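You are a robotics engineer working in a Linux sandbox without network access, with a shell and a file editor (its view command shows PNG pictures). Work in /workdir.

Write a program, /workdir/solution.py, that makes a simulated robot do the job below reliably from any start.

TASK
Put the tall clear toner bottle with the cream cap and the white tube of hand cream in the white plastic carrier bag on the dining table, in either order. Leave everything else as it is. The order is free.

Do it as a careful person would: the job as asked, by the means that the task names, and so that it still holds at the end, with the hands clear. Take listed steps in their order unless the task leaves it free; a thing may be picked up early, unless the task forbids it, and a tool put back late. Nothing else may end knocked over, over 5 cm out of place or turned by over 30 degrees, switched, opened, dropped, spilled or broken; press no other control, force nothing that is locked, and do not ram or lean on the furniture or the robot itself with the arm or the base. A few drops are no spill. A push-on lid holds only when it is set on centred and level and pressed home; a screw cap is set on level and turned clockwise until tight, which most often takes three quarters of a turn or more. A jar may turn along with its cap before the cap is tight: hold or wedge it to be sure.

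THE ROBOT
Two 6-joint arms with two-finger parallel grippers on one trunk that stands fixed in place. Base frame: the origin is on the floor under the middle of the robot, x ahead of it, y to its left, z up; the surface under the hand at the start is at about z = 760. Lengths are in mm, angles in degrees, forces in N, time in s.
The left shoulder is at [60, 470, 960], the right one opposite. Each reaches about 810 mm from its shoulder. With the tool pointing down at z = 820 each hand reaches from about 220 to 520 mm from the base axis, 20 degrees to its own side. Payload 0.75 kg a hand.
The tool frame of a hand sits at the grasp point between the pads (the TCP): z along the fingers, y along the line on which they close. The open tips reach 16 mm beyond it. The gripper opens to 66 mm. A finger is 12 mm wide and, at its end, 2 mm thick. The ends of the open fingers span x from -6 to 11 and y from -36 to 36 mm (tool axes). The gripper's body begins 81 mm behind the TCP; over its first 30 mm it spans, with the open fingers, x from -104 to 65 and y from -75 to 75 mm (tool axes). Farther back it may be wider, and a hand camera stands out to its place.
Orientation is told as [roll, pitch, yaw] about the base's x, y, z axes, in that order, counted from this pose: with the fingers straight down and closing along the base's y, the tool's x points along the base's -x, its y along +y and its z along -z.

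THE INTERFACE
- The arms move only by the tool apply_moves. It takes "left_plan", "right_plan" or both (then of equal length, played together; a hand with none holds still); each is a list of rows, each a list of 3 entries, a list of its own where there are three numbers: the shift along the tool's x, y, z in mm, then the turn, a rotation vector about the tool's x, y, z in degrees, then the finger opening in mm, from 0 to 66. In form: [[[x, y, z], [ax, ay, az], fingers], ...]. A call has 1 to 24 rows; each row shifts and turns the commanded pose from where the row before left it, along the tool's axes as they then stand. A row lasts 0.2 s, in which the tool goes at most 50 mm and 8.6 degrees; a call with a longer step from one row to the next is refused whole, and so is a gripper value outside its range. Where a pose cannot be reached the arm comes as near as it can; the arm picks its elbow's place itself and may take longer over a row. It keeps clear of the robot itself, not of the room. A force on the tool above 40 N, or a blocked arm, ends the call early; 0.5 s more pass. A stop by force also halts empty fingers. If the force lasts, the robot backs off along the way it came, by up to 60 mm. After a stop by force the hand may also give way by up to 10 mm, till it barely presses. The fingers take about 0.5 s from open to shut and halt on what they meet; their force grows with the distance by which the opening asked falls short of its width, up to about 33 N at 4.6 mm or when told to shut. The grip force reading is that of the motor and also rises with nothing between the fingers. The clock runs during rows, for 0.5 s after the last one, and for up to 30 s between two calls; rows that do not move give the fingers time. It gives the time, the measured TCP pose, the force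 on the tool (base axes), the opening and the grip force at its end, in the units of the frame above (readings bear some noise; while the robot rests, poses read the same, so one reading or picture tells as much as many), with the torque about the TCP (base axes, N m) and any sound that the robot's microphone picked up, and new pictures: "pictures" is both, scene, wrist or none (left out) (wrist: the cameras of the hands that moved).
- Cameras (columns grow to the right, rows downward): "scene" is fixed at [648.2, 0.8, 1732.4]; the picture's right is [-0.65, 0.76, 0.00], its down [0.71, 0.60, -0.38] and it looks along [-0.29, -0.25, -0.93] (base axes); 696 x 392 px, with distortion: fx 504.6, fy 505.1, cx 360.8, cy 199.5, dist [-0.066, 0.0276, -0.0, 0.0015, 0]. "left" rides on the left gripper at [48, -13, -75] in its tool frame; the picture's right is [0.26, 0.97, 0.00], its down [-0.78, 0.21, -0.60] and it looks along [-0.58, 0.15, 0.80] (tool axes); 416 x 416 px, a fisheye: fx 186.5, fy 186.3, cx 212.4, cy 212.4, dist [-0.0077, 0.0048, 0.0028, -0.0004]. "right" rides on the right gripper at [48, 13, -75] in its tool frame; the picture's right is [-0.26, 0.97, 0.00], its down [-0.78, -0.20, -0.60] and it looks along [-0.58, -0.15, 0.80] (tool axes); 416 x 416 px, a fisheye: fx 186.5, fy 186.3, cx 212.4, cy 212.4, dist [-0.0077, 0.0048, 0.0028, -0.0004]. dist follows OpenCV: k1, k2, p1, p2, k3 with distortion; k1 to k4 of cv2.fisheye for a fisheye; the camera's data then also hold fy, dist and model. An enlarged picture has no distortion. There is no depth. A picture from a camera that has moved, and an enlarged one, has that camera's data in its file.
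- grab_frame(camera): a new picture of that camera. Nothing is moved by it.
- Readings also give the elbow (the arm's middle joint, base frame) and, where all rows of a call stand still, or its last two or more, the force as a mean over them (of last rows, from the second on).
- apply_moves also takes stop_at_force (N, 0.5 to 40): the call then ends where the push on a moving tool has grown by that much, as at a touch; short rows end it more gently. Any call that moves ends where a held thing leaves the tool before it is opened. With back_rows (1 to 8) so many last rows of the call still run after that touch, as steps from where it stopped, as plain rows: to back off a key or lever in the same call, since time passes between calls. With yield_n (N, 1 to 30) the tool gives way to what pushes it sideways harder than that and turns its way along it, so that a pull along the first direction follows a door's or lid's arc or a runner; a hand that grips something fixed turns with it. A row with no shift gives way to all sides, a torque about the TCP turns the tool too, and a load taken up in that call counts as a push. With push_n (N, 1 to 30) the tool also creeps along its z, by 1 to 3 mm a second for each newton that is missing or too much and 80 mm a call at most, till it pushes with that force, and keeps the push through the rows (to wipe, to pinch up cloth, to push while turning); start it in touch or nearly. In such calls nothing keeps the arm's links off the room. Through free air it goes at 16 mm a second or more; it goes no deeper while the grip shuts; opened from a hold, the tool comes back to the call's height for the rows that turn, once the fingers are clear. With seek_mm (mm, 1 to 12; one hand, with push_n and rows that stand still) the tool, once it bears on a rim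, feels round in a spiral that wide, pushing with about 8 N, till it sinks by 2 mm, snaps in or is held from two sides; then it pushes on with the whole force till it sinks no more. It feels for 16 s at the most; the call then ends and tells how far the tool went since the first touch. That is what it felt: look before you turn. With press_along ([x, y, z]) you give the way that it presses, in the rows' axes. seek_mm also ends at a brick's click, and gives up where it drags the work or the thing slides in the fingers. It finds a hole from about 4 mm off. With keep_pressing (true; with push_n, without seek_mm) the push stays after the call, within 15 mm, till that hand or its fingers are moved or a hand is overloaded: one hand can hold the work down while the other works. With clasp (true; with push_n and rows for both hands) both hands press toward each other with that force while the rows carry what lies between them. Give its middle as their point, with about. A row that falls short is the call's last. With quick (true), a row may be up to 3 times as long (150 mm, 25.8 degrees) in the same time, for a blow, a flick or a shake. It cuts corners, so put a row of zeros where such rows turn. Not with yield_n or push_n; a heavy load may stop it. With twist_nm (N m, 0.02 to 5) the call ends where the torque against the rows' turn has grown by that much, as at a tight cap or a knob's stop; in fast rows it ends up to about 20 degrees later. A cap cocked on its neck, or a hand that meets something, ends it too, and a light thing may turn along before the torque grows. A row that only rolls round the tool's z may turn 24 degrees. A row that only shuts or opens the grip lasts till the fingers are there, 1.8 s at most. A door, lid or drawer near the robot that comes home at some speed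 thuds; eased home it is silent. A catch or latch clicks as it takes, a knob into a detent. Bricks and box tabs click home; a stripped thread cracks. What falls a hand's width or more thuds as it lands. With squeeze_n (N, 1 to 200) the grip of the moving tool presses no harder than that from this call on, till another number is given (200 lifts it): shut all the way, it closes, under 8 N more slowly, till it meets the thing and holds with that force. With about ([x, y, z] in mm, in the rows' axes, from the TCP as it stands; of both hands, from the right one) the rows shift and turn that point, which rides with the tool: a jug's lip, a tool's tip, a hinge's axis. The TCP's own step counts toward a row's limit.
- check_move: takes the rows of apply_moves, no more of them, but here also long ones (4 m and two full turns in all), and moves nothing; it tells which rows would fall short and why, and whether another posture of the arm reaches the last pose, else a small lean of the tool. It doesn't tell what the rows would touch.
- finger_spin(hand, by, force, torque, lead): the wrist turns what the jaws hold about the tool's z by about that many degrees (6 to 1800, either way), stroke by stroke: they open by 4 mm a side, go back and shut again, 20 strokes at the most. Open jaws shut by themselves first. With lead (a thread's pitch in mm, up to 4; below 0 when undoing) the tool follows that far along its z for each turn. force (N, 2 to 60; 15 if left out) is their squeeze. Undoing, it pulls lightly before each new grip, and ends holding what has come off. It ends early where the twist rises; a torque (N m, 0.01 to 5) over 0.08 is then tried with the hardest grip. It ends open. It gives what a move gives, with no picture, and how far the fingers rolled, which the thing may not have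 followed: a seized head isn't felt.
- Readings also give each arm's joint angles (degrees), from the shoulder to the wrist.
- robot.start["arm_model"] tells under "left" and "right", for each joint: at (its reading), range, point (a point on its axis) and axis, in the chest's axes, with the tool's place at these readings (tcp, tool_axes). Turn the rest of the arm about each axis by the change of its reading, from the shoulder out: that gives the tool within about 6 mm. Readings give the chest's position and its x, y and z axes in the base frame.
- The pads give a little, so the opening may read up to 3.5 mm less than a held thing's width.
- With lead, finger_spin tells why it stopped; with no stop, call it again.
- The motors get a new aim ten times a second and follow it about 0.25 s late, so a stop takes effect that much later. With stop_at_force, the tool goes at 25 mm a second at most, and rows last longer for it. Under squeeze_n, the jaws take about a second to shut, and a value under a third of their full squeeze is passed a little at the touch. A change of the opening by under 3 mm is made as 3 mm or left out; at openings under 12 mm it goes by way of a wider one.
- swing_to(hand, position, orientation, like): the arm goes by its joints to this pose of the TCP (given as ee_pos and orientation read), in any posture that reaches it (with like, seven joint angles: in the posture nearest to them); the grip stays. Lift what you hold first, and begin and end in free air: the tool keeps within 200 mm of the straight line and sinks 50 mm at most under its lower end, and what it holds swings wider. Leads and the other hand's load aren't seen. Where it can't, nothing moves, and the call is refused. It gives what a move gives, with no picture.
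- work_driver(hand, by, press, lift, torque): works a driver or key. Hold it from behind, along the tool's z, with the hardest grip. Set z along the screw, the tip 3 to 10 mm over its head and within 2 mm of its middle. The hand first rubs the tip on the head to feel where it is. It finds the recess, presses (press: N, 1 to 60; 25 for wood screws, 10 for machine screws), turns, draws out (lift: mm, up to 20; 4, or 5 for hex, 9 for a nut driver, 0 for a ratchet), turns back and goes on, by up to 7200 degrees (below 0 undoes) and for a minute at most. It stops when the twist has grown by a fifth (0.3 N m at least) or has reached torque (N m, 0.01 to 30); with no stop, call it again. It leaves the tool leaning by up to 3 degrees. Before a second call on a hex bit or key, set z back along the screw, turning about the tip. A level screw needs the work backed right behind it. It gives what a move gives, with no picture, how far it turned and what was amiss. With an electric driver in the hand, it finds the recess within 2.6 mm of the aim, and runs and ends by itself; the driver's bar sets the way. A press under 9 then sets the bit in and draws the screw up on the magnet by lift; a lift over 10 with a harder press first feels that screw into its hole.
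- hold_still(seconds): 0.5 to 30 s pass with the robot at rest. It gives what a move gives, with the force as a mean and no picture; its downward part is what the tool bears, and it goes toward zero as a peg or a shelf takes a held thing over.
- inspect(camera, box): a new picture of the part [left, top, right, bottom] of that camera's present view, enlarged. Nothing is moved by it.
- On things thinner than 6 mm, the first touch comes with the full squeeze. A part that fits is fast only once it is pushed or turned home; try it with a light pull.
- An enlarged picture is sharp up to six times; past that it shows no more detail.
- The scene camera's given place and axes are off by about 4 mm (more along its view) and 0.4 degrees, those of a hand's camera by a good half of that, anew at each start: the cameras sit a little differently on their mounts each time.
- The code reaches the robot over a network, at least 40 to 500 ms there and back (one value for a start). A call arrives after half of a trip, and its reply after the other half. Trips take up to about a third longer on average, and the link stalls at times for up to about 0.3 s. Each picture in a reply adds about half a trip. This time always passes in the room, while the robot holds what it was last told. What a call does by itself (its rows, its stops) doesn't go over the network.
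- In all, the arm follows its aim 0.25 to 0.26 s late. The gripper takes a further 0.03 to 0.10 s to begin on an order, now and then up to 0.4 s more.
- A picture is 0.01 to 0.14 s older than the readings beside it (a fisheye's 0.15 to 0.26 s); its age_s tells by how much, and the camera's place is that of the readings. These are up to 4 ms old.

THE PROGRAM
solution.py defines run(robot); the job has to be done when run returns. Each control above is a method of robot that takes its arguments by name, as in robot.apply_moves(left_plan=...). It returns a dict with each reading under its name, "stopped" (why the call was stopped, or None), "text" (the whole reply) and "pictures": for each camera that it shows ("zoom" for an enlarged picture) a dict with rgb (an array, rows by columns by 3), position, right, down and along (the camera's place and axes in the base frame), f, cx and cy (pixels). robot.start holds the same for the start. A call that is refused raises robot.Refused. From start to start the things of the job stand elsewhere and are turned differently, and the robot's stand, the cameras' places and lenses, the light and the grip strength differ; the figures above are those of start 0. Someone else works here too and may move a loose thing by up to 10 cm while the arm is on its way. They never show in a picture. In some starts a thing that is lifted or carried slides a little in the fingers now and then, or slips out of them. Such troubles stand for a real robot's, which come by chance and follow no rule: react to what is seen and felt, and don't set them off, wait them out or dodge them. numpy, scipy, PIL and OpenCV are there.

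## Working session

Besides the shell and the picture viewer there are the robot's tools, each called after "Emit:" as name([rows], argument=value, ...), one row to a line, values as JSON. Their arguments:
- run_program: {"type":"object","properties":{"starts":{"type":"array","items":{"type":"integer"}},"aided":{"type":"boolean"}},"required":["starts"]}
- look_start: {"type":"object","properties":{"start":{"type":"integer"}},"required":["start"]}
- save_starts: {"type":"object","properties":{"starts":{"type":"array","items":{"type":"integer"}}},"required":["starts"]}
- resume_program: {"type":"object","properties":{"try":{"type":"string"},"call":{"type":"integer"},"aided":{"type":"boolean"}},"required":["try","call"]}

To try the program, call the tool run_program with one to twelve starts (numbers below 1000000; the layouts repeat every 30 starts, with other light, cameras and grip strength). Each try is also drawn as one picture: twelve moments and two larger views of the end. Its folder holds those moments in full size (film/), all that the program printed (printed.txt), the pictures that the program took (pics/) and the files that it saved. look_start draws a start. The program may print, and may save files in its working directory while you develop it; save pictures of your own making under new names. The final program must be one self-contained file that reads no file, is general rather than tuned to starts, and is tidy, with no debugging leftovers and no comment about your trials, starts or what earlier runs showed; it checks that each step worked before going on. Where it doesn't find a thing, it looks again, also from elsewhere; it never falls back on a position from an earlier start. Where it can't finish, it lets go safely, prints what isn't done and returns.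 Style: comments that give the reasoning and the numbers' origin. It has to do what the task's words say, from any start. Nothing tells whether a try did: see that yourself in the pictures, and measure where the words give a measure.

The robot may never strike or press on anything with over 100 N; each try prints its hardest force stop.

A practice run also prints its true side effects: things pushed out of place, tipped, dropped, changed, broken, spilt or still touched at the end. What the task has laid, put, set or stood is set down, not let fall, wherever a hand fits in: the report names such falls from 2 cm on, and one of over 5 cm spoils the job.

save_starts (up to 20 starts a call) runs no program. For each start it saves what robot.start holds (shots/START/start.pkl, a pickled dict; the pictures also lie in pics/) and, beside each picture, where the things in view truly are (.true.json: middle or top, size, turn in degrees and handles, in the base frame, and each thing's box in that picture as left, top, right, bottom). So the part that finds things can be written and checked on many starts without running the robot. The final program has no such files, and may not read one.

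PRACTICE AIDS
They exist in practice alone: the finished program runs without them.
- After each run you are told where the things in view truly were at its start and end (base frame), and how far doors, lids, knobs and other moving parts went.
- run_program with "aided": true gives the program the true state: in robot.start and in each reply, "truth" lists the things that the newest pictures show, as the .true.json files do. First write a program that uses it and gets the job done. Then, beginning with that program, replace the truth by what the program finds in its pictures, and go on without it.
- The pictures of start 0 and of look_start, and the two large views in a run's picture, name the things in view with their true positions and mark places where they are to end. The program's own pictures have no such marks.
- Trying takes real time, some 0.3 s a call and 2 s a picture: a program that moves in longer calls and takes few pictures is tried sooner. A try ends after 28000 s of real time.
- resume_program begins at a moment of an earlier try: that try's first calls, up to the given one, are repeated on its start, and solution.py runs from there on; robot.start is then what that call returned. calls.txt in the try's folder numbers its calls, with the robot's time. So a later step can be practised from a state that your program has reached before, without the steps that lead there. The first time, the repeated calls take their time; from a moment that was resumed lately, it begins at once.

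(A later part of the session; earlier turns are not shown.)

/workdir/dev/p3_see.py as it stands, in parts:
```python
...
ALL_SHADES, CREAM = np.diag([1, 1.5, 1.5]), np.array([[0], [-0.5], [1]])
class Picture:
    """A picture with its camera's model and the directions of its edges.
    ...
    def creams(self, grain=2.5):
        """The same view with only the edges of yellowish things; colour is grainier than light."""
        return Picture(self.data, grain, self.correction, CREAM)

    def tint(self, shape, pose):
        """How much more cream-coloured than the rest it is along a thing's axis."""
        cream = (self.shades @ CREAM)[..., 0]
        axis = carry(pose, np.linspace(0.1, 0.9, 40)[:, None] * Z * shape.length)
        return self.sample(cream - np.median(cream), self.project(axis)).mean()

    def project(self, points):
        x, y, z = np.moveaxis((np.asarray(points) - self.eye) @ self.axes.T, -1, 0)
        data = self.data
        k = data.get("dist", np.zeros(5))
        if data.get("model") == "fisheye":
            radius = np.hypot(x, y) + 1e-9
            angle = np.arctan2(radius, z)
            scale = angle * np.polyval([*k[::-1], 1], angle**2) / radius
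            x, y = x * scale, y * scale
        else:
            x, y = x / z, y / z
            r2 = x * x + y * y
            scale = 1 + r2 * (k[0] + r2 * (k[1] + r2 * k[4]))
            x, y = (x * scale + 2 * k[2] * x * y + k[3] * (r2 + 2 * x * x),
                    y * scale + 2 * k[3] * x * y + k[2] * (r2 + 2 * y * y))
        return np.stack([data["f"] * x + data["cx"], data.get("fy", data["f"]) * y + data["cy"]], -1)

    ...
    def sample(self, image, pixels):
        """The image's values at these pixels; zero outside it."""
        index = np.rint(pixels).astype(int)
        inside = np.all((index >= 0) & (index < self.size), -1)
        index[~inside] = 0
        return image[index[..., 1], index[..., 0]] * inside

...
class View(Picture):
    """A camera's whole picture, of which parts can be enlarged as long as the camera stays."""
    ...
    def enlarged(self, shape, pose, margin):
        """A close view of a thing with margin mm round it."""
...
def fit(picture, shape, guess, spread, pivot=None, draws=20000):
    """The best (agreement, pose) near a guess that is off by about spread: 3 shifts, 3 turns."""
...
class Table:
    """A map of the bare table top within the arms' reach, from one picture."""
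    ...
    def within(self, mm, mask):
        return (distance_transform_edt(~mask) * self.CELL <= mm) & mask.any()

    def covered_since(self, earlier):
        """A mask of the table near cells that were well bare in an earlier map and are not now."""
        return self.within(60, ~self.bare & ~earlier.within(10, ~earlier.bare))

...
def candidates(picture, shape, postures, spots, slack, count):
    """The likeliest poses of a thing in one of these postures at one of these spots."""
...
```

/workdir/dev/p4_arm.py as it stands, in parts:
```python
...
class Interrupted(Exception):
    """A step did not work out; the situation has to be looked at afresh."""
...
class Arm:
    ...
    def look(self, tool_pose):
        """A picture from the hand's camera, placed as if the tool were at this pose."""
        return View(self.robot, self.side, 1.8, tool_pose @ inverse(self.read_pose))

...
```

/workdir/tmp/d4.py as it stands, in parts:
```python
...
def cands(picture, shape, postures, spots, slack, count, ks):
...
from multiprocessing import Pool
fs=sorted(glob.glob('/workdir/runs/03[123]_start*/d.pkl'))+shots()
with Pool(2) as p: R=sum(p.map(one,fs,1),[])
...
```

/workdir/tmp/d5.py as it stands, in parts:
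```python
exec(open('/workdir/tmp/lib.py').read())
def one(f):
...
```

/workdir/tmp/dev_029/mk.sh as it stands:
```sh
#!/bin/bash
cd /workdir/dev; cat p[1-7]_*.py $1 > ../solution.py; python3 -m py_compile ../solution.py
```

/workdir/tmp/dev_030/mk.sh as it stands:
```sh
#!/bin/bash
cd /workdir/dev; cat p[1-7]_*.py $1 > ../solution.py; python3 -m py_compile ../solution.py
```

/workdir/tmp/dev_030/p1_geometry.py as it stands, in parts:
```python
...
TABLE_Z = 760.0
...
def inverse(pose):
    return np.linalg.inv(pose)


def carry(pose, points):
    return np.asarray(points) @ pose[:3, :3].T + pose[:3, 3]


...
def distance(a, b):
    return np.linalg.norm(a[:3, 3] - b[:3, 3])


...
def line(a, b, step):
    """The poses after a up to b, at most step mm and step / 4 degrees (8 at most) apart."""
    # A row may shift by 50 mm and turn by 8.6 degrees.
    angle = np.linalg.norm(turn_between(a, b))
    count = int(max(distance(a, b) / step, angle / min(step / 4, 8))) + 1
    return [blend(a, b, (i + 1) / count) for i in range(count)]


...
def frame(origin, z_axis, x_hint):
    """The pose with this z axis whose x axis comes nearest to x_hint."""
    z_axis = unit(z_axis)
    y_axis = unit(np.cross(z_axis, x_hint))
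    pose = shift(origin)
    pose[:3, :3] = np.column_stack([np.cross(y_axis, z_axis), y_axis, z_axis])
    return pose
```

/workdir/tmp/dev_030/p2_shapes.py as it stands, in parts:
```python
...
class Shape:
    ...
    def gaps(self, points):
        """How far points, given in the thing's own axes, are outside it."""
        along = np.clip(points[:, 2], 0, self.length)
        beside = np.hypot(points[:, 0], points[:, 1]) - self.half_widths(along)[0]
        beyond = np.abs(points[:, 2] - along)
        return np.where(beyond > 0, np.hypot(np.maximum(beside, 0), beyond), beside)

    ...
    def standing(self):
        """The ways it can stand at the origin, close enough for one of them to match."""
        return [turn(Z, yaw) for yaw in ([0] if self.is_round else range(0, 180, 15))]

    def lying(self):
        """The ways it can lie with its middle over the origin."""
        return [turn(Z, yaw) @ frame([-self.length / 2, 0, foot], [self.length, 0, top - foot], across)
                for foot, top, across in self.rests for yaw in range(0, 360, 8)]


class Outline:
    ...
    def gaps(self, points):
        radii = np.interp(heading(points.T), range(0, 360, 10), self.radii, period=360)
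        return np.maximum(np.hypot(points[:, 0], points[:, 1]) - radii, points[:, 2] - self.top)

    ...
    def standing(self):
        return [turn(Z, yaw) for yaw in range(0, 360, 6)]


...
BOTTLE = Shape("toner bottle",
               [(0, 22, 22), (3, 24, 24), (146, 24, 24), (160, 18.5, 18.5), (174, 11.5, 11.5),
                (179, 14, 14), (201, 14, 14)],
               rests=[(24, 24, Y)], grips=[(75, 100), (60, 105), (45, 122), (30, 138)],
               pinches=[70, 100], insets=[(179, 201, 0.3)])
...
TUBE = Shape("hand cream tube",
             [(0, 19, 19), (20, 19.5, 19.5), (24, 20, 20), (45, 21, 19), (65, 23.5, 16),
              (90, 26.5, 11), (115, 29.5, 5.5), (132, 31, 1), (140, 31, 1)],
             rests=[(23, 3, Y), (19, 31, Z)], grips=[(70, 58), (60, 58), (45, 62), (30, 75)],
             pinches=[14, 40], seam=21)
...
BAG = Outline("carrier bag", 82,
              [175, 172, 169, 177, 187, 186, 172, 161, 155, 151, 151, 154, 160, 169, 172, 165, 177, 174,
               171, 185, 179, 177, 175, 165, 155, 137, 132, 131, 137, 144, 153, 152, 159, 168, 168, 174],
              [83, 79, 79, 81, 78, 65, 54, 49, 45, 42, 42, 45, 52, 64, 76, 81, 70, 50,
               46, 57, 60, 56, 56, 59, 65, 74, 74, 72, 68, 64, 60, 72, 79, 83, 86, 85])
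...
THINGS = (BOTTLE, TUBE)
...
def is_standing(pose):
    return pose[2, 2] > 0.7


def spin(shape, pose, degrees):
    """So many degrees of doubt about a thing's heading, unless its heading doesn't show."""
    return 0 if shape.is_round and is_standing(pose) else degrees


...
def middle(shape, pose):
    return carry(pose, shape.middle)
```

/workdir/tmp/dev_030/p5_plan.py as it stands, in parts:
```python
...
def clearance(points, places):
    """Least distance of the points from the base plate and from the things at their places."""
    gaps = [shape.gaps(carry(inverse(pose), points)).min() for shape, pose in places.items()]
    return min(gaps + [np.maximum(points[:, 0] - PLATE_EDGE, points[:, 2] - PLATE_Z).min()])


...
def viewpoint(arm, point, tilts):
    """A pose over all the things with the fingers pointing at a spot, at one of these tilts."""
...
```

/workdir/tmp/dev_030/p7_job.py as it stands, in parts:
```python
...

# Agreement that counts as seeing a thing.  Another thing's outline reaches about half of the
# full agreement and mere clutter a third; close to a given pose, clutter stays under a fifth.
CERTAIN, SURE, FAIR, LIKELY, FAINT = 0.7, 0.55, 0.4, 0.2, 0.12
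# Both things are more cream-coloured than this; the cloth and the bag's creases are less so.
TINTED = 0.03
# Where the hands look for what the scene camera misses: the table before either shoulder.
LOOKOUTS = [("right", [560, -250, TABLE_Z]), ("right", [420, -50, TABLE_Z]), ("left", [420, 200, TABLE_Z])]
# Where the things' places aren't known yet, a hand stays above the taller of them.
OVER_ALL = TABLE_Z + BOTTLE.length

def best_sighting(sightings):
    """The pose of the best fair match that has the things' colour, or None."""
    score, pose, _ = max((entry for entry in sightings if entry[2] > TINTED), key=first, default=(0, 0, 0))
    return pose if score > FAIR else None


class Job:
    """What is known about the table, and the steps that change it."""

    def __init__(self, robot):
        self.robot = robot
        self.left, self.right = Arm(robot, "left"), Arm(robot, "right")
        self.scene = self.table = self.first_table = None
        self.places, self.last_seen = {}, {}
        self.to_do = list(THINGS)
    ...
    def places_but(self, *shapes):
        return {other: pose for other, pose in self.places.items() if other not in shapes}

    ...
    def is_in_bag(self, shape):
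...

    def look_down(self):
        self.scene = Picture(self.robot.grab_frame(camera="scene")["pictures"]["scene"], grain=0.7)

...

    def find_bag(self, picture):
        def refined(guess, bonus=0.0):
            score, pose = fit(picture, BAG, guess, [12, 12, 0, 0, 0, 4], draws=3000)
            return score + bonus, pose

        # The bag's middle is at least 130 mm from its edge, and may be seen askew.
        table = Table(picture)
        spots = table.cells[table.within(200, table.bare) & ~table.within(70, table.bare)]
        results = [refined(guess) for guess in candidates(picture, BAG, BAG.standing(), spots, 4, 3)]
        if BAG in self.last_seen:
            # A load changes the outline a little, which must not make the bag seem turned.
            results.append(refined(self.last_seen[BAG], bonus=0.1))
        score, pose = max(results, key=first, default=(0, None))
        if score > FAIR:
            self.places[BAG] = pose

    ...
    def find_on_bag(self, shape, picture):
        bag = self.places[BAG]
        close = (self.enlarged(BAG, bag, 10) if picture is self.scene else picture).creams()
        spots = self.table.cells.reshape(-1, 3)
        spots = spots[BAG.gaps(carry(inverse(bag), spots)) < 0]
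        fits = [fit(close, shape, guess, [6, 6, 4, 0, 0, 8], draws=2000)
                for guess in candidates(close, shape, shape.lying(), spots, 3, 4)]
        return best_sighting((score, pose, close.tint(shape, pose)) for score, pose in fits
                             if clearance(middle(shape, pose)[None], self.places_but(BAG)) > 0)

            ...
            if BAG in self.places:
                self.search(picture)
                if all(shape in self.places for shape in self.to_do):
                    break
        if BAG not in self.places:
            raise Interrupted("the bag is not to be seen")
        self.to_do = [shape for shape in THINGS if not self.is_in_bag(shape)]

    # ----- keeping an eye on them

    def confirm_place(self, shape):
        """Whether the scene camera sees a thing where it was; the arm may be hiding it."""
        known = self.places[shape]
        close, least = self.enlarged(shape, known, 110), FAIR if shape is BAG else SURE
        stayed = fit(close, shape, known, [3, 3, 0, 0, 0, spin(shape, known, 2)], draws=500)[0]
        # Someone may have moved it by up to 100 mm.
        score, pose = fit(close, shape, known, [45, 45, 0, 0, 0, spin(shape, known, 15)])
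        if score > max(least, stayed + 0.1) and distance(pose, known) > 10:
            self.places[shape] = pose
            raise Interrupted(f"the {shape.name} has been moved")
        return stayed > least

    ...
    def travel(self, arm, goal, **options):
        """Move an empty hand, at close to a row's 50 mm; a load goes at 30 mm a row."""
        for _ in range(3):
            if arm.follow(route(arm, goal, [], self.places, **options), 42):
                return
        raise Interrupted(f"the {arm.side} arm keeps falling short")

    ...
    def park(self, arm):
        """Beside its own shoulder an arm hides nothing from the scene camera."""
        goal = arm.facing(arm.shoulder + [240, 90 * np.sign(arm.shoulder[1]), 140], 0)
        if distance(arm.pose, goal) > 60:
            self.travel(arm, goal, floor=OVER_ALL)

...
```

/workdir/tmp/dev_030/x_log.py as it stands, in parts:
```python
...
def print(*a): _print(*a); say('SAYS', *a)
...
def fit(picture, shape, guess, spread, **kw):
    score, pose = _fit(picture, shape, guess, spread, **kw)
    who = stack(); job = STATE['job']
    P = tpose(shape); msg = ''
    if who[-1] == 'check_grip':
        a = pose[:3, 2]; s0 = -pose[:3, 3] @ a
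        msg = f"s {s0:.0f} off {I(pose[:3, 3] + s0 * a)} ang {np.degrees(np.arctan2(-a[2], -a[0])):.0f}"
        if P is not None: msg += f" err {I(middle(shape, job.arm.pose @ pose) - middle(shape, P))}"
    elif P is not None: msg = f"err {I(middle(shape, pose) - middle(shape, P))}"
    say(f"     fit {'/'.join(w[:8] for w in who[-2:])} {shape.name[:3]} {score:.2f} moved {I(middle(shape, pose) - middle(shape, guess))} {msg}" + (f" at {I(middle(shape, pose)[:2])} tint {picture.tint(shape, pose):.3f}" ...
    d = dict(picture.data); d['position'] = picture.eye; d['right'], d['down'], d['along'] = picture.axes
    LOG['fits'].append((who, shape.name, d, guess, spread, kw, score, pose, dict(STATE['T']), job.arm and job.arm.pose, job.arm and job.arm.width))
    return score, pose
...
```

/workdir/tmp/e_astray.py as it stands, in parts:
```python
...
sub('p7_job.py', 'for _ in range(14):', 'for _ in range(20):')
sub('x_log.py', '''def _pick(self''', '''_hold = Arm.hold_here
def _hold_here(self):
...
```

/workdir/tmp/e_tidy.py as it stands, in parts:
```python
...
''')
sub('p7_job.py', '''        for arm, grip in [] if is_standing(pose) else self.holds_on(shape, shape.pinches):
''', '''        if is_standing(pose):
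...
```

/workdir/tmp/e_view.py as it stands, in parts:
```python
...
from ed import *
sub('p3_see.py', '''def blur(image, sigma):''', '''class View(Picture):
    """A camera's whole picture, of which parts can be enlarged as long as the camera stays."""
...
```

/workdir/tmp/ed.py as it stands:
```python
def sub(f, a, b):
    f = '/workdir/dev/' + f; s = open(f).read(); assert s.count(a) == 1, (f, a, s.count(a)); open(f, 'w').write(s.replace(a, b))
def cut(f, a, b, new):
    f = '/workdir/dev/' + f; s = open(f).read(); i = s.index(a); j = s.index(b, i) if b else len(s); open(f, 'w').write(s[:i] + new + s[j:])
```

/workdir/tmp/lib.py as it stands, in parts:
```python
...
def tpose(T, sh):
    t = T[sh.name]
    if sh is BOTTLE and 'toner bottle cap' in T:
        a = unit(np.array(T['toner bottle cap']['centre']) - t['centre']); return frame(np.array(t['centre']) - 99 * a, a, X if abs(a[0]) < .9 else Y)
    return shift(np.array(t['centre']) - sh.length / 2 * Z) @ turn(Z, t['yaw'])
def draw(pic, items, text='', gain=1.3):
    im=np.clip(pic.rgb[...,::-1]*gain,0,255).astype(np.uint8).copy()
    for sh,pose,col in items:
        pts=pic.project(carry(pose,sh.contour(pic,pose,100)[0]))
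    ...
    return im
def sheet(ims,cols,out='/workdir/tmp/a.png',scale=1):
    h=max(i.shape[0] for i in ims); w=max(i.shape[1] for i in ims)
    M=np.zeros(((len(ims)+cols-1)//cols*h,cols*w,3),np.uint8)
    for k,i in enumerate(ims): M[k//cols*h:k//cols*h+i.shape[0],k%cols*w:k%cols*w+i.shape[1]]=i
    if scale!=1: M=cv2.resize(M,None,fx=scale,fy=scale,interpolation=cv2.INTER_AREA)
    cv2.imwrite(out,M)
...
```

Emit:
run_program(starts=[528,531,620,600,604,606,611,612,617,622,626,629], aided=true)

```text
start 528: the program ran to its end; ended at 62 s after 56 calls; force stops 0; side effects: none; picture: runs/034_start528/film.png
truly, at the start (base frame, mm): toner bottle middle [262.0, 100.0, 859.0], turned 168.0 degrees; plastic carrier bag middle [644.0, -198.0, 806.0]; hand cream tube middle [521.0, 278.0, 830.0], turned -112.0 degrees; toner bottle cap middle [262.0, 100.0, 953.0], turned 168.0 degrees
truly, at the end (base frame, mm): toner bottle middle [262.0, 100.0, 859.0], turned 168.0 degrees; plastic carrier bag middle [644.0, -198.0, 806.0]; hand cream tube middle [521.0, 278.0, 830.0], turned -112.0 degrees

start 531: the program ran to its end; ended at 64 s after 56 calls; force stops 0; side effects: none; picture: runs/034_start531/film.png
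truly, at the start (base frame, mm): toner bottle middle [356.0, 122.0, 859.0], turned -34.0 degrees; plastic carrier bag middle [644.0, -247.0, 806.0]; hand cream tube middle [345.0, 227.0, 830.0], turned -71.0 degrees; toner bottle cap middle [356.0, 122.0, 953.0], turned -34.0 degrees
truly, at the end (base frame, mm): toner bottle middle [356.0, 122.0, 859.0], turned -34.0 degrees; plastic carrier bag middle [644.0, -247.0, 806.0]; hand cream tube middle [345.0, 227.0, 830.0], turned -71.0 degrees

start 620: the program ran to its end; ended at 72 s after 56 calls; force stops 0; side effects: none; picture: runs/034_start620/film.png
truly, at the start (base frame, mm): toner bottle middle [389.0, 298.0, 859.0], turned 148.0 degrees; plastic carrier bag middle [644.0, -197.0, 806.0]; hand cream tube middle [527.0, 289.0, 830.0], turned -144.0 degrees; toner bottle cap middle [389.0, 298.0, 953.0], turned 149.0 degrees
truly, at the end (base frame, mm): toner bottle middle [389.0, 298.0, 859.0], turned 148.0 degrees; plastic carrier bag middle [644.0, -197.0, 806.0]; hand cream tube middle [527.0, 289.0, 830.0], turned -144.0 degrees; toner bottle cap middle [389.0, 298.0, 953.0], turned 149.0 degrees

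start 600: the program ran to its end; ended at 47 s after 56 calls; force stops 0; side effects: none; picture: runs/034_start600/film.png
truly, at the start (base frame, mm): toner bottle middle [396.0, -16.0, 859.0], turned 67.0 degrees; plastic carrier bag middle [644.0, -297.0, 806.0]; hand cream tube middle [424.0, -142.0, 830.0], turned -74.0 degrees; toner bottle cap middle [396.0, -16.0, 953.0], turned 67.0 degrees
truly, at the end (base frame, mm): toner bottle middle [396.0, -16.0, 859.0], turned 67.0 degrees; plastic carrier bag middle [644.0, -297.0, 806.0]; hand cream tube middle [424.0, -142.0, 830.0], turned -74.0 degrees

start 604: the program ran to its end; ended at 75 s after 56 calls; force stops 0; side effects: none; picture: runs/034_start604/film.png
truly, at the start (base frame, mm): toner bottle middle [558.0, -20.0, 859.0], turned -4.0 degrees; plastic carrier bag middle [694.0, -247.0, 806.0]; hand cream tube middle [452.0, 84.0, 830.0], turned -89.0 degrees; toner bottle cap middle [558.0, -20.0, 953.0], turned -4.0 degrees
truly, at the end (base frame, mm): toner bottle middle [558.0, -20.0, 859.0], turned -4.0 degrees; plastic carrier bag middle [694.0, -247.0, 806.0]; hand cream tube middle [452.0, 84.0, 830.0], turned -89.0 degrees

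start 606: the program ran to its end; ended at 72 s after 56 calls; force stops 0; side effects: none; picture: runs/034_start606/film.png
truly, at the start (base frame, mm): toner bottle middle [240.0, 154.0, 859.0], turned 86.0 degrees; plastic carrier bag middle [644.0, -247.0, 806.0]; hand cream tube middle [506.0, -37.0, 830.0], turned 160.0 degrees; toner bottle cap middle [240.0, 154.0, 953.0], turned 86.0 degrees
truly, at the end (base frame, mm): toner bottle middle [240.0, 154.0, 859.0], turned 86.0 degrees; plastic carrier bag middle [644.0, -247.0, 806.0]; hand cream tube middle [506.0, -37.0, 830.0], turned 160.0 degrees; toner bottle cap middle [240.0, 154.0, 953.0], turned 86.0 degrees

start 611: the program ran to its end; ended at 45 s after 56 calls; force stops 0; side effects: none; picture: runs/034_start611/film.png
truly, at the start (base frame, mm): toner bottle middle [242.0, 140.0, 859.0], turned 87.0 degrees; plastic carrier bag middle [644.0, -247.0, 806.0]; hand cream tube middle [357.0, 240.0, 830.0], turned -37.0 degrees; toner bottle cap middle [242.0, 140.0, 953.0], turned 87.0 degrees
truly, at the end (base frame, mm): toner bottle middle [242.0, 140.0, 859.0], turned 87.0 degrees; plastic carrier bag middle [644.0, -247.0, 806.0]; hand cream tube middle [357.0, 240.0, 830.0], turned -37.0 degrees; toner bottle cap middle [242.0, 140.0, 953.0], turned 87.0 degrees

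start 612: the program ran to its end; ended at 57 s after 56 calls; force stops 0; side effects: none; picture: runs/034_start612/film.png
truly, at the start (base frame, mm): toner bottle middle [383.0, 131.0, 859.0], turned -173.0 degrees; plastic carrier bag middle [644.0, -247.0, 806.0]; hand cream tube middle [515.0, 217.0, 830.0], turned 109.0 degrees; toner bottle cap middle [383.0, 131.0, 953.0], turned -173.0 degrees
truly, at the end (base frame, mm): toner bottle middle [383.0, 131.0, 859.0], turned -173.0 degrees; plastic carrier bag middle [644.0, -247.0, 806.0]; hand cream tube middle [515.0, 217.0, 830.0], turned 109.0 degrees

start 617: the program ran to its end; ended at 65 s after 56 calls; force stops 0; side effects: none; picture: runs/034_start617/film.png
truly, at the start (base frame, mm): toner bottle middle [219.0, 11.0, 859.0], turned -85.0 degrees; plastic carrier bag middle [644.0, -297.0, 806.0]; hand cream tube middle [532.0, 81.0, 830.0], turned -93.0 degrees; toner bottle cap middle [219.0, 11.0, 953.0], turned -85.0 degrees
truly, at the end (base frame, mm): toner bottle middle [219.0, 11.0, 859.0], turned -85.0 degrees; plastic carrier bag middle [644.0, -297.0, 806.0]; hand cream tube middle [532.0, 81.0, 830.0], turned -93.0 degrees

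start 622: the program ran to its end; ended at 45 s after 56 calls; force stops 0; side effects: none; picture: runs/034_start622/film.png
truly, at the start (base frame, mm): toner bottle middle [418.0, 102.0, 859.0], turned -128.0 degrees; plastic carrier bag middle [644.0, -247.0, 806.0]; hand cream tube middle [585.0, 80.0, 830.0], turned -91.0 degrees; toner bottle cap middle [418.0, 102.0, 953.0], turned -128.0 degrees
truly, at the end (base frame, mm): toner bottle middle [418.0, 102.0, 859.0], turned -128.0 degrees; plastic carrier bag middle [644.0, -247.0, 806.0]; hand cream tube middle [585.0, 80.0, 830.0], turned -91.0 degrees

start 626: the program ran to its end; ended at 46 s after 56 calls; force stops 0; side effects: none; picture: runs/034_start626/film.png
truly, at the start (base frame, mm): toner bottle middle [237.0, -47.0, 859.0], turned -92.0 degrees; plastic carrier bag middle [644.0, -247.0, 806.0]; hand cream tube middle [499.0, 11.0, 830.0], turned -100.0 degrees; toner bottle cap middle [237.0, -47.0, 953.0], turned -92.0 degrees
truly, at the end (base frame, mm): toner bottle middle [237.0, -47.0, 859.0], turned -92.0 degrees; plastic carrier bag middle [644.0, -247.0, 806.0]; hand cream tube middle [499.0, 11.0, 830.0], turned -100.0 degrees

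start 629: the program ran to its end; ended at 56 s after 56 calls; force stops 0; side effects: none; picture: runs/034_start629/film.png
truly, at the start (base frame, mm): toner bottle middle [333.0, -114.0, 859.0], turned 151.0 degrees; plastic carrier bag middle [644.0, -248.0, 806.0]; hand cream tube middle [513.0, 66.0, 830.0], turned 93.0 degrees; toner bottle cap middle [333.0, -114.0, 953.0], turned 151.0 degrees
truly, at the end (base frame, mm): toner bottle middle [333.0, -114.0, 859.0], turned 151.0 degrees; plastic carrier bag middle [644.0, -248.0, 806.0]; hand cream tube middle [513.0, 66.0, 830.0], turned 93.0 degrees
```

```bash
cd /workdir; cat > tmp/d6.py <<'P'
exec(open('/workdir/tmp/lib.py').read())
def one(f):
    D=pickle.load(open(f,'rb')); T=D['T']; out=[]; true={s:tpose(T,s) for s in THINGS}; rank={}
    for i,name,guess,data,corr in D['cands']:
        shape=BOTTLE if name==BOTTLE.name else TUBE; pic=Picture(data,1.5,corr); r=[]
        rank[i,name]=rank.get((i,name),-1)+1
        for sp in ([6,6,0,0,0],[6,6,6,2.5,2.5]):
            sc,pose=fit(pic,shape,guess,sp+[spin(shape,guess,10)],draws=3000); r.append(sc)
        d={s:np.linalg.norm((middle(s,true[s])-middle(shape,pose))[:2]) for s in THINGS}
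        lab='true' if d[shape]<55 and d[shape]==min(d.values()) else 'other' if min(d.values())<80 else 'clutter'
        out.append((f[-9:-6],i,name[:3],rank[i,name],lab,r,float(pic.tint(shape,pose)),d[shape]))
    return out
from multiprocessing import Pool
fs=sorted(glob.glob('/workdir/runs/034_start*/d.pkl'))
with Pool(2) as p: R=sum(p.map(one,fs,1),[])
pickle.dump(R,open('/workdir/tmp/d6.pkl','wb'))
ims=[]
for k in (0,1):
  row=[]
  for name in ('ton','han'):
    im=np.full((380,560,3),255,np.uint8)
    P=lambda s,t:(int(40+s*520),int(290-t*1600))
    for s in np.arange(0,1.01,.1): cv2.line(im,P(s,-.05),P(s,.2),(220,220,220)); cv2.putText(im,'%.1f'%s,(P(s,0)[0]-10,375),0,.4,(0,0,0))
    for t in np.arange(-.04,.2,.02): cv2.line(im,P(0,t),P(1,t),(220,220,220)); cv2.putText(im,'%.2f'%t,(0,P(0,t)[1]),0,.4,(0,0,0))
    for r in R:
        if r[2]==name: cv2.circle(im,P(r[5][k],r[6]),3,{'true':(0,160,0),'other':(255,0,0),'clutter':(0,0,255)}[r[4]],-1)
    cv2.putText(im,('free ' if k else 'plane ')+name,(60,15),0,.6,(0,0,0)); row.append(im)
  ims.append(np.hstack(row))
cv2.imwrite('/workdir/tmp/a.png',np.vstack(ims))
for s in sorted({r[0] for r in R}):
    for name in ('ton','han'):
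        print(s,name,[max([(round(float(r[5][0]),2),round(float(r[5][1]),2),r[3],int(r[7])) for r in R if r[:3]==(s,i,name) and r[4]=='true'],default=None) for i in range(3)])
P
OMP_NUM_THREADS=1 OPENBLAS_NUM_THREADS=1 python3 tmp/d6.py
```

```text
528 ton [None, (0.42, 0.78, 1, 19), (0.74, 0.92, 0, 5)]
528 han [None, (0.45, 0.51, 0, 32), (0.69, 0.75, 0, 13)]
531 ton [None, (0.2, 0.24, 3, 1), (0.3, 0.75, 2, 12)]
531 han [None, None, (0.6, 0.79, 0, 11)]
600 ton [None, None, None]
600 han [(0.55, 0.63, 1, 44), (0.45, 0.87, 2, 38), None]
604 ton [(0.27, 0.29, 5, 50), (0.3, 0.62, 3, 16), (0.51, 0.66, 3, 11)]
604 han [(0.47, 0.55, 5, 38), (0.54, 0.59, 0, 8), (0.7, 0.8, 0, 7)]
606 ton [None, (0.62, 0.73, 0, 21), (0.68, 0.76, 5, 13)]
606 han [(0.73, 0.79, 0, 18), (0.58, 0.78, 0, 15), (0.42, 0.42, 1, 14)]
611 ton [None, (0.5, 0.69, 0, 24), (0.64, 0.92, 5, 9)]
611 han [None, None, None]
612 ton [None, (0.2, 0.28, 1, 39), (0.39, 0.48, 2, 9)]
612 han [None, (0.55, 0.81, 0, 20), (0.74, 0.88, 0, 8)]
617 ton [None, None, None]
617 han [(0.4, 0.44, 5, 21), (0.49, 0.56, 1, 24), (0.63, 0.84, 0, 19)]
620 ton [None, None, (0.54, 0.77, 4, 23)]
620 han [None, (0.32, 0.34, 2, 36), (0.32, 0.4, 4, 40)]
622 ton [(0.19, 0.25, 5, 18), (0.23, 0.27, 0, 25), (0.32, 0.49, 1, 9)]
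622 han [(0.41, 0.48, 1, 26), (0.74, 0.81, 0, 17), (0.62, 0.8, 0, 14)]
626 ton [None, (0.55, 0.78, 0, 17), (0.37, 0.63, 5, 39)]
626 han [(0.69, 0.75, 1, 34), (0.5, 0.75, 3, 13), (0.37, 0.38, 4, 23)]
629 ton [None, (0.65, 0.76, 0, 17), (0.42, 0.47, 1, 9)]
629 han [(0.69, 0.74, 0, 38), (0.42, 0.74, 0, 14), (0.83, 0.87, 0, 7)]
```

View /workdir/tmp/a.png

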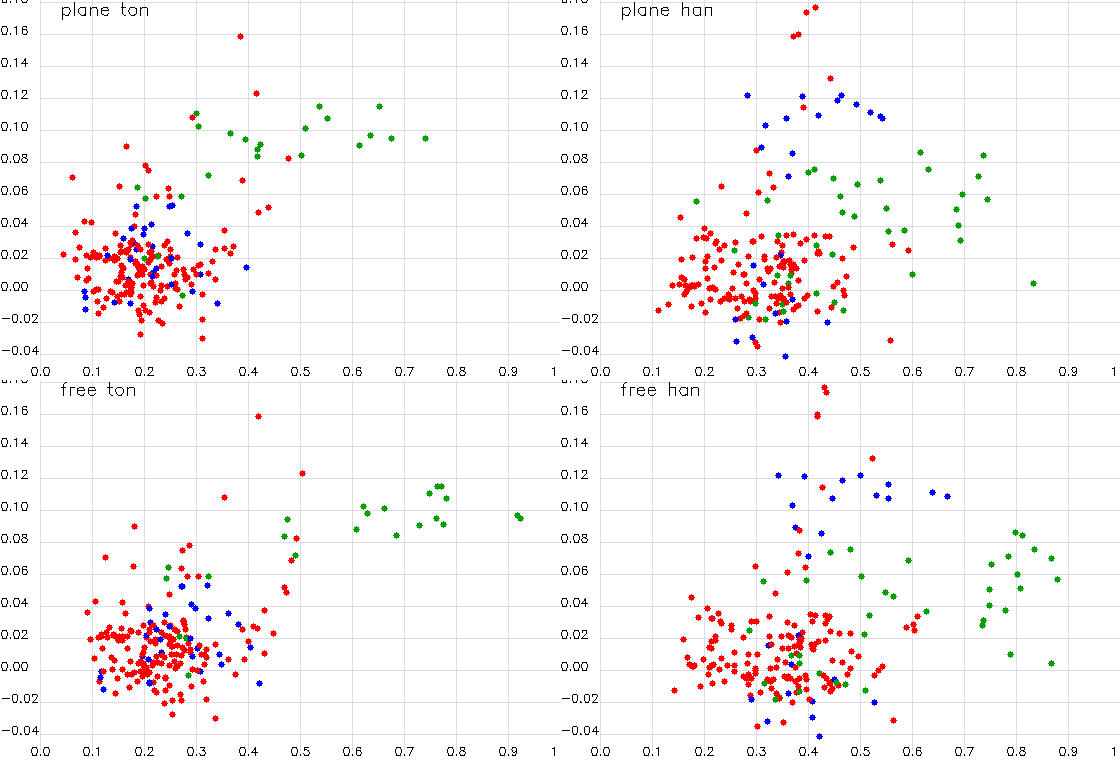

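```bash
cd /workdir; cat > tmp/d7.py <<'P'
src=open('/workdir/tmp/d4.py').read(); exec(src[:src.index('def one')])
def one(f):
    D=pickle.load(open(f,'rb')); T=D['T']; res=[]
    for i,(data,corr) in enumerate(D['hands']):
        for g in (0.8,1.3):
            p=Picture(data,g,corr); table=Table(p); spots=table.cells[table.suspect]; spots=spots[BAG.gaps(carry(inverse(D['bag']),spots))>0]
            for sh in THINGS:
                tp=tpose(T,sh)
                out=cands(p,sh,sh.standing(),spots,2.5,20,(0,4))
                res.append((f[-9:-6],i,g,sh.name[:3],[next((j for j,(s,q) in enumerate(b) if distance(q,tp)<50),99) for k,b in out.items()],len(spots)))
    return res
from multiprocessing import Pool
fs=sorted(glob.glob('/workdir/runs/03[123]_start*/d.pkl'))
with Pool(2) as p: R=sum(p.map(one,fs,1),[])
for g in (0.8,1.3):
  for name in ('ton','han'):
    A=np.array([[next(r[4] for r in R if r[:4]==(f[-9:-6],i,g,name)) for i in range(3)] for f in fs])
    print(g,name,'per view top3',(A<3).mean(0).T.round(2).tolist(),'top10',(A<10).mean(0).T.round(2).tolist(),'any top3',(A<3).any(1).mean(0).round(2),'any top10',(A<10).any(1).mean(0).round(2))
D=pickle.load(open(fs[2],'rb'))
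sheet([draw(Picture(d,1,c),[(s,tpose(D['T'],s),(0,255,0)) for s in THINGS]) for f in (fs[2],fs[19]) for D in [pickle.load(open(f,'rb'))] for d,c in D['hands']],3)
P
OMP_NUM_THREADS=1 OPENBLAS_NUM_THREADS=1 python3 tmp/d7.py
```

```text
0.8 ton per view top3 [[0.11, 0.72, 0.5], [0.17, 0.83, 0.83]] top10 [[0.22, 0.89, 0.86], [0.39, 0.94, 0.97]] any top3 [0.8 0.9] any top10 [1. 1.]
0.8 han per view top3 [[0.36, 0.67, 0.81], [0.42, 0.75, 0.81]] top10 [[0.53, 0.81, 0.92], [0.61, 0.83, 0.94]] any top3 [0.9 1. ] any top10 [1. 1.]
1.3 ton per view top3 [[0.11, 0.69, 0.53], [0.19, 0.83, 0.78]] top10 [[0.25, 0.92, 0.86], [0.39, 0.94, 0.94]] any top3 [0.8 0.9] any top10 [1. 1.]
1.3 han per view top3 [[0.36, 0.64, 0.86], [0.39, 0.72, 0.86]] top10 [[0.53, 0.81, 0.92], [0.58, 0.83, 0.94]] any top3 [0.9 1. ] any top10 [1. 1.]
```

View /workdir/tmp/a.png

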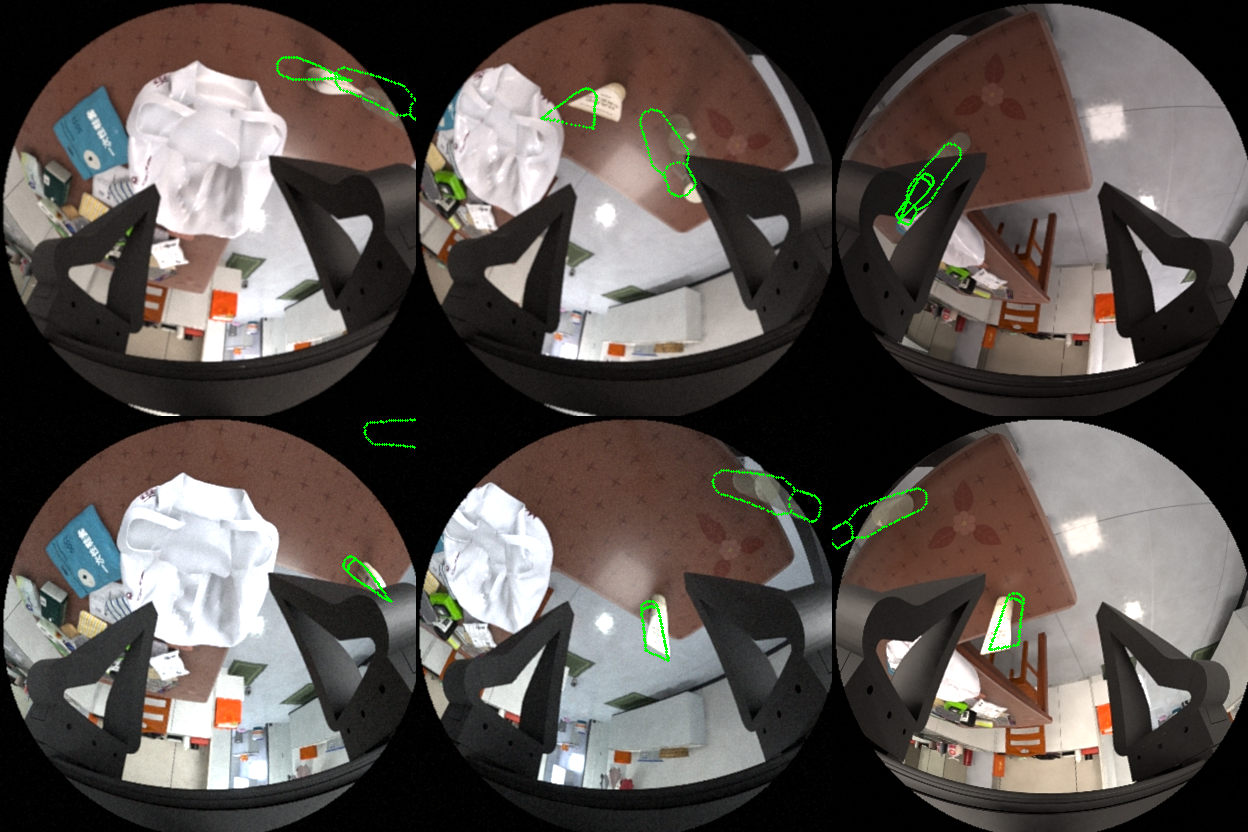

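```bash
cd /workdir; cat > tmp/e_search.py <<'P'
import sys; sys.path.insert(0,'/workdir/tmp')
from ed import *
cut('p7_job.py', '# Agreement that counts as seeing a thing.', '# Where the hands look', '''# Agreement that counts as seeing a thing.  Another thing's outline reaches about half of the
# full agreement and mere clutter a third; close to a given pose, clutter stays under a fifth.
SURE, FAIR, LIKELY, FAINT = 0.55, 0.4, 0.2, 0.12
# Merit (agreement plus up to 0.2 for colour) at which a search ends at once, and the least that
# counts: a fair outline of the right colour, or a better one whose colour is washed out.
CERTAIN, PLAUSIBLE = 0.85, 0.6
''')
cut('p7_job.py', 'def best_sighting(', 'class Job:', '')
cut('p7_job.py', '    def look_down(self):', '    def find_bag(', '')
sub('p7_job.py', '''    def find_bag(self, picture):
        def refined(guess, bonus=0.0):
            score, pose = fit(picture, BAG''', '''    def find_bag(self, shape, view):
        def refined(guess, bonus=0.0):
            score, pose = fit(view, shape''')
cut('p7_job.py', '        table = Table(picture)\n', '    # ----- keeping an eye', '''        table = Table(view)
        spots = table.cells[table.within(200, table.bare) & ~table.within(70, table.bare)]
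        results = [refined(guess) for guess in candidates(view, shape, shape.standing(), spots, 4, 3)]
        if shape in self.last_seen:
            # A load changes the outline a little, which must not make the bag seem turned.
            results.append(refined(self.last_seen[shape], bonus=0.1))
        return best_above(FAIR, results)

    def guesses(self, shape, view):
        """The likeliest poses of a thing on the table: where it was, then upright, then fallen."""
        table, origin = Table(view), self.last_seen.get(shape)
        mask = table.suspect
        for other, pose in self.places.items():
            gaps = other.gaps(carry(inverse(pose), table.cells.reshape(-1, 3))).reshape(mask.shape)
            mask = mask & (gaps > (0 if other is BAG else 25))
        if shape in self.to_do:
            if origin is not None and is_standing(origin):
                yield frame([*origin[:2, 3], TABLE_Z], Z, origin[:3, 0])
            yield from candidates(view, shape, shape.standing(), table.cells[mask], 2.5, 10)
        if origin is not None:
            # What has fallen lies where it was, or where the table has changed.
            away = np.linalg.norm((table.cells - origin[:3, 3])[..., :2], axis=2)
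            mask = mask & (self.table.covered_since(self.first_table) | (away < 25))
        # Lying postures are 8 degrees apart, which takes more slack at the thing's ends.
        yield from candidates(view, shape, shape.lying(), table.cells[mask], 4, 5)

    def find_on_table(self, shape, view):
        results = []
        for guess in self.guesses(shape, view):
            close, yaw = view.enlarged(shape, guess, 35), spin(shape, guess, 10)
            score, pose = fit(close, shape, guess, [6, 6, 0, 0, 0, yaw], draws=3000)
            if view is not self.scene:
                # A hand's tilt is misread by some degrees; allowing for that flatters clutter too.
                score = fit(close, shape, pose, [6, 6, 6, 2.5, 2.5, yaw], draws=3000)[0] - 0.25
            if not is_standing(pose) and shape not in self.last_seen:
                # With the whole table to choose from, some long edge always fits a lying thing.
                score -= 0.2
            results.append((score + close.colour_merit(shape, pose), pose))
            if is_standing(pose) and results[-1][0] > CERTAIN:
                break
        return best_above(PLAUSIBLE, results)

    def find_on_bag(self, shape, view):
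        if view is not self.scene or BAG not in self.places:
            return None
        bag = self.places[BAG]
        close = view.enlarged(BAG, bag, 10).creams()
        spots = self.table.cells.reshape(-1, 3)
        spots = spots[BAG.gaps(carry(inverse(bag), spots)) < 0]
        fits = [fit(close, shape, guess, [6, 6, 4, 0, 0, 8], draws=2000)
                for guess in candidates(close, shape, shape.lying(), spots, 3, 4)]
        return best_above(PLAUSIBLE, [(score + close.colour_merit(shape, pose), pose) for score, pose in fits
                                      if clearance(middle(shape, pose)[None], self.places_but(BAG)) > 0])

    def search(self, view):
        """Look in a view for the things that are still missing, first where they should be."""
        laid = [shape for shape in THINGS if shape not in self.to_do]
        for find, shapes in ((self.find_bag, [BAG]), (self.find_on_table, self.to_do), (self.find_on_bag, laid),
                             (self.find_on_table, laid), (self.find_on_bag, self.to_do)):
            for shape in shapes:
                pose = None if shape in self.places else find(shape, view)
                if pose is not None:
                    self.places[shape] = pose

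    def survey(self):
        """Get the arms out of the way, find everything afresh, and judge what is left to do."""
        for arm in (self.left, self.right):
            self.park(arm)
        self.scene = View(self.robot, "scene", 0.7)
        self.table = Table(self.scene)
        self.first_table = self.first_table or self.table
        self.last_seen.update(self.places)
        self.places = {}
        self.search(self.scene)
        for side, spot in LOOKOUTS:
            if any(shape not in self.places for shape in (BAG, *self.to_do)):
                arm = getattr(self, side)
                self.travel(arm, viewpoint(arm, np.array(spot), (10, 20, 30, 40)), floor=OVER_ALL)
                self.search(arm.look(arm.pose))
                self.park(arm)
        if BAG not in self.places:
            raise Interrupted("the bag is not to be seen")
        self.to_do = [shape for shape in THINGS if not self.is_in_bag(shape)]

''')
sub('p7_job.py', '''        close, least = self.enlarged(shape, known, 110), FAIR if shape is BAG else SURE
''', '''        close = self.scene.enlarged(shape, known, 110)
        # The soft bag matches less well, and a load in it shifts its outline by up to 25 mm.
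        least, leeway = (FAIR, 25) if shape is BAG else (SURE, 10)
''')
sub('p7_job.py', 'distance(pose, known) > 10:', 'distance(pose, known) > leeway:')
sub('p7_job.py', 'class Job:', '''def best_above(least, results):
    """The pose of the best (score, pose) if its score is over least, or else None."""
    return max([(least, None), *results], key=first)[1]


class Job:''')
cut('p3_see.py', '    def tint(', '    def project(', '''    def colour_merit(self, shape, pose):
        """Up to 0.2 for being more cream-coloured along a thing's axis than round about."""
        cream = (self.shades @ CREAM)[..., 0]
        axis = carry(pose, np.linspace(0.1, 0.9, 40)[:, None] * Z * shape.length)
        # Both things stand out by 0.04 or more unless glare washes them out.
        return 5 * np.clip(self.sample(cream - np.median(cream), self.project(axis)).mean(), 0, 0.04)

''')
sub('x_log.py', "tint {picture.tint(shape, pose):.3f}\" if 'search' in who", "{'up' if is_standing(pose) else 'ly'} col {picture.colour_merit(shape, pose):.2f}\" if 'search' in who and shape is not BAG")
sub('x_log.py', 'self.enlarged(BAG', 'self.scene.enlarged(BAG')
P
python3 tmp/e_search.py; cat > dev/x_blind.py <<'P'

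# ===== injection: the scene camera's search misses the things in the first survey =====
_guesses = Job.guesses
def _blind(self, shape, view):
    if view is self.scene and shape not in self.last_seen: return iter(())
    return _guesses(self, shape, view)
Job.guesses = _blind
P
bash dev/mk.sh x_log.py; grep -n "TINTED\|\.tint\|look_down\|views\|likely_spots" dev/p*.py dev/x_log.py; awk 'length>110{print FNR": "length": "$0}' dev/p*.py
```

```text
121: 112:         for find, shapes in ((self.find_bag, [BAG]), (self.find_on_table, self.to_do), (self.find_on_bag, laid),
```

Emit:
run_program(starts=[528,531,620,533], aided=true)

```text
start 528: the program ran to its end; ended at 270 s after 178 calls; force stops 0; side effects: none; picture: runs/035_start528/film.png
truly, at the start (base frame, mm): toner bottle middle [262.0, 100.0, 859.0], turned 168.0 degrees; plastic carrier bag middle [644.0, -198.0, 806.0]; hand cream tube middle [521.0, 278.0, 830.0], turned -112.0 degrees; toner bottle cap middle [262.0, 100.0, 953.0], turned 168.0 degrees
truly, at the end (base frame, mm): toner bottle middle [628.0, -156.0, 783.0], turned 9.0 degrees; plastic carrier bag middle [633.0, -191.0, 797.0]; hand cream tube middle [579.0, -161.0, 773.0], turned 7.0 degrees
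truly, parts that move: wipe pack lid turns from 0 (shut) to 160 (open) degrees: -0 at the start, -0 to -0 on the way, -0 at the end
The toner bottle is in the bag.
The hand cream tube is in the bag.

start 531: the program ran to its end; ended at 341 s after 221 calls; force stops 0; side effects: none; picture: runs/035_start531/film.png
truly, at the start (base frame, mm): toner bottle middle [356.0, 122.0, 859.0], turned -34.0 degrees; plastic carrier bag middle [644.0, -247.0, 806.0]; hand cream tube middle [345.0, 227.0, 830.0], turned -71.0 degrees; toner bottle cap middle [356.0, 122.0, 953.0], turned -34.0 degrees
truly, at the end (base frame, mm): toner bottle middle [615.0, -214.0, 783.0], turned -162.0 degrees; plastic carrier bag middle [639.0, -242.0, 796.0]; hand cream tube middle [569.0, -225.0, 774.0], turned -167.0 degrees
truly, parts that move: wipe pack lid turns from 0 (shut) to 160 (open) degrees: -0 at the start, -0 to -0 on the way, -0 at the end
Looking again, because the toner bottle has slipped in the fingers.
The toner bottle is in the bag.
The hand cream tube is in the bag.

start 620: the program ran to its end; ended at 367 s after 219 calls; force stops 0; side effects: none; picture: runs/035_start620/film.png
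truly, at the start (base frame, mm): toner bottle middle [389.0, 298.0, 859.0], turned 148.0 degrees; plastic carrier bag middle [644.0, -197.0, 806.0]; hand cream tube middle [527.0, 289.0, 830.0], turned -144.0 degrees; toner bottle cap middle [389.0, 298.0, 953.0], turned 149.0 degrees
truly, at the end (base frame, mm): toner bottle middle [622.0, -163.0, 784.0], turned -168.0 degrees; plastic carrier bag middle [638.0, -188.0, 798.0]; hand cream tube middle [569.0, -168.0, 773.0], turned 3.0 degrees
truly, parts that move: wipe pack lid turns from 0 (shut) to 160 (open) degrees: -0 at the start, -0 to -0 on the way, -0 at the end
The toner bottle is in the bag.
The hand cream tube is in the bag.

start 533: the program ran to its end; ended at 207 s after 151 calls; force stops 0; side effects: none; picture: runs/035_start533/film.png
truly, at the start (base frame, mm): toner bottle middle [398.0, 128.0, 859.0], turned 178.0 degrees; plastic carrier bag middle [644.0, -297.0, 806.0]; hand cream tube middle [475.0, -47.0, 830.0], turned 97.0 degrees; toner bottle cap middle [398.0, 128.0, 953.0], turned 178.0 degrees
truly, at the end (base frame, mm): toner bottle middle [627.0, -268.0, 784.0], turned 22.0 degrees; plastic carrier bag middle [640.0, -300.0, 799.0]; hand cream tube middle [562.0, -288.0, 785.0], turned -20.0 degrees
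truly, parts that move: wipe pack lid turns from 0 (shut) to 160 (open) degrees: -0 at the start, -0 to -0 on the way, -0 at the end
Looking again, because the hand cream tube has slipped in the fingers.
The toner bottle is in the bag.
The hand cream tube is in the bag.
```

```bash
cd /workdir; python3 - <<'P'
import sys; sys.path.insert(0,'/workdir/tmp')
from ed import *
sub('p7_job.py', '''(self.find_on_table, self.to_do), (self.find_on_bag, laid),
                             (self.find_on_table, laid), (self.find_on_bag, self.to_do)):''', '''(self.find_on_table, self.to_do),
                             (self.find_on_bag, laid), (self.find_on_table, laid),
                             (self.find_on_bag, self.to_do)):''')
P
head -16 runs/035_start620/log.txt | cut -c1-150; bash dev/mk.sh "x_log.py x_blind.py"
```

```text
#1 t3 park/travel l11 w66.0 [344 515 1096] d[39 -246 -22] F15 ton[389 298 859]t0 han[527 289 830]t0 pla[644 -197 806]
#2 t4 park/travel l3 w66.0 [304 561 1097] d[36 -45 2] F13
#3 t8 park/travel r11 w66.0 [419 -346 1092] d[-130 313 -48] F20
#4 t11 park/travel r10 w66.0 [303 -562 1094] d[114 215 6] F14
     fit search/find_bag car 0.63 moved [1 2 0] err [12 -1 0]
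     fit search/find_bag car 0.30 moved [-1 6 0] err [45 38 0]
     fit search/find_bag car 0.25 moved [0 1 0] err [-324 663 0]
     fit search/find_on_ ton 0.54 moved [-1 -4 0] err [10 -2 0] at [399 296] up col 0.20
     fit search/find_on_ ton 0.15 moved [1 0 0] err [-178 87 0] at [211 385] up col 0.00
     fit search/find_on_ ton 0.15 moved [1 -2 0] err [-178 50 0] at [211 348] up col 0.00
     fit search/find_on_ ton 0.06 moved [5 -4 0] err [146 -802 0] at [535 -504] up col 0.00
     fit search/find_on_ ton 0.09 moved [0 4 0] err [-179 -154 0] at [210 144] up col 0.01
     fit search/find_on_ ton 0.07 moved [0 4 0] err [-224 -189 0] at [165 109] up col 0.02
     fit search/find_on_ ton 0.14 moved [-4 -3 0] err [192 -646 0] at [581 -348] up col 0.06
     fit search/find_on_ ton 0.17 moved [2 2 0] err [148 -6 0] at [537 292] up col 0.16
     fit search/find_on_ ton 0.13 moved [3 -8 0] err [244 -651 0] at [633 -353] up col 0.20
```

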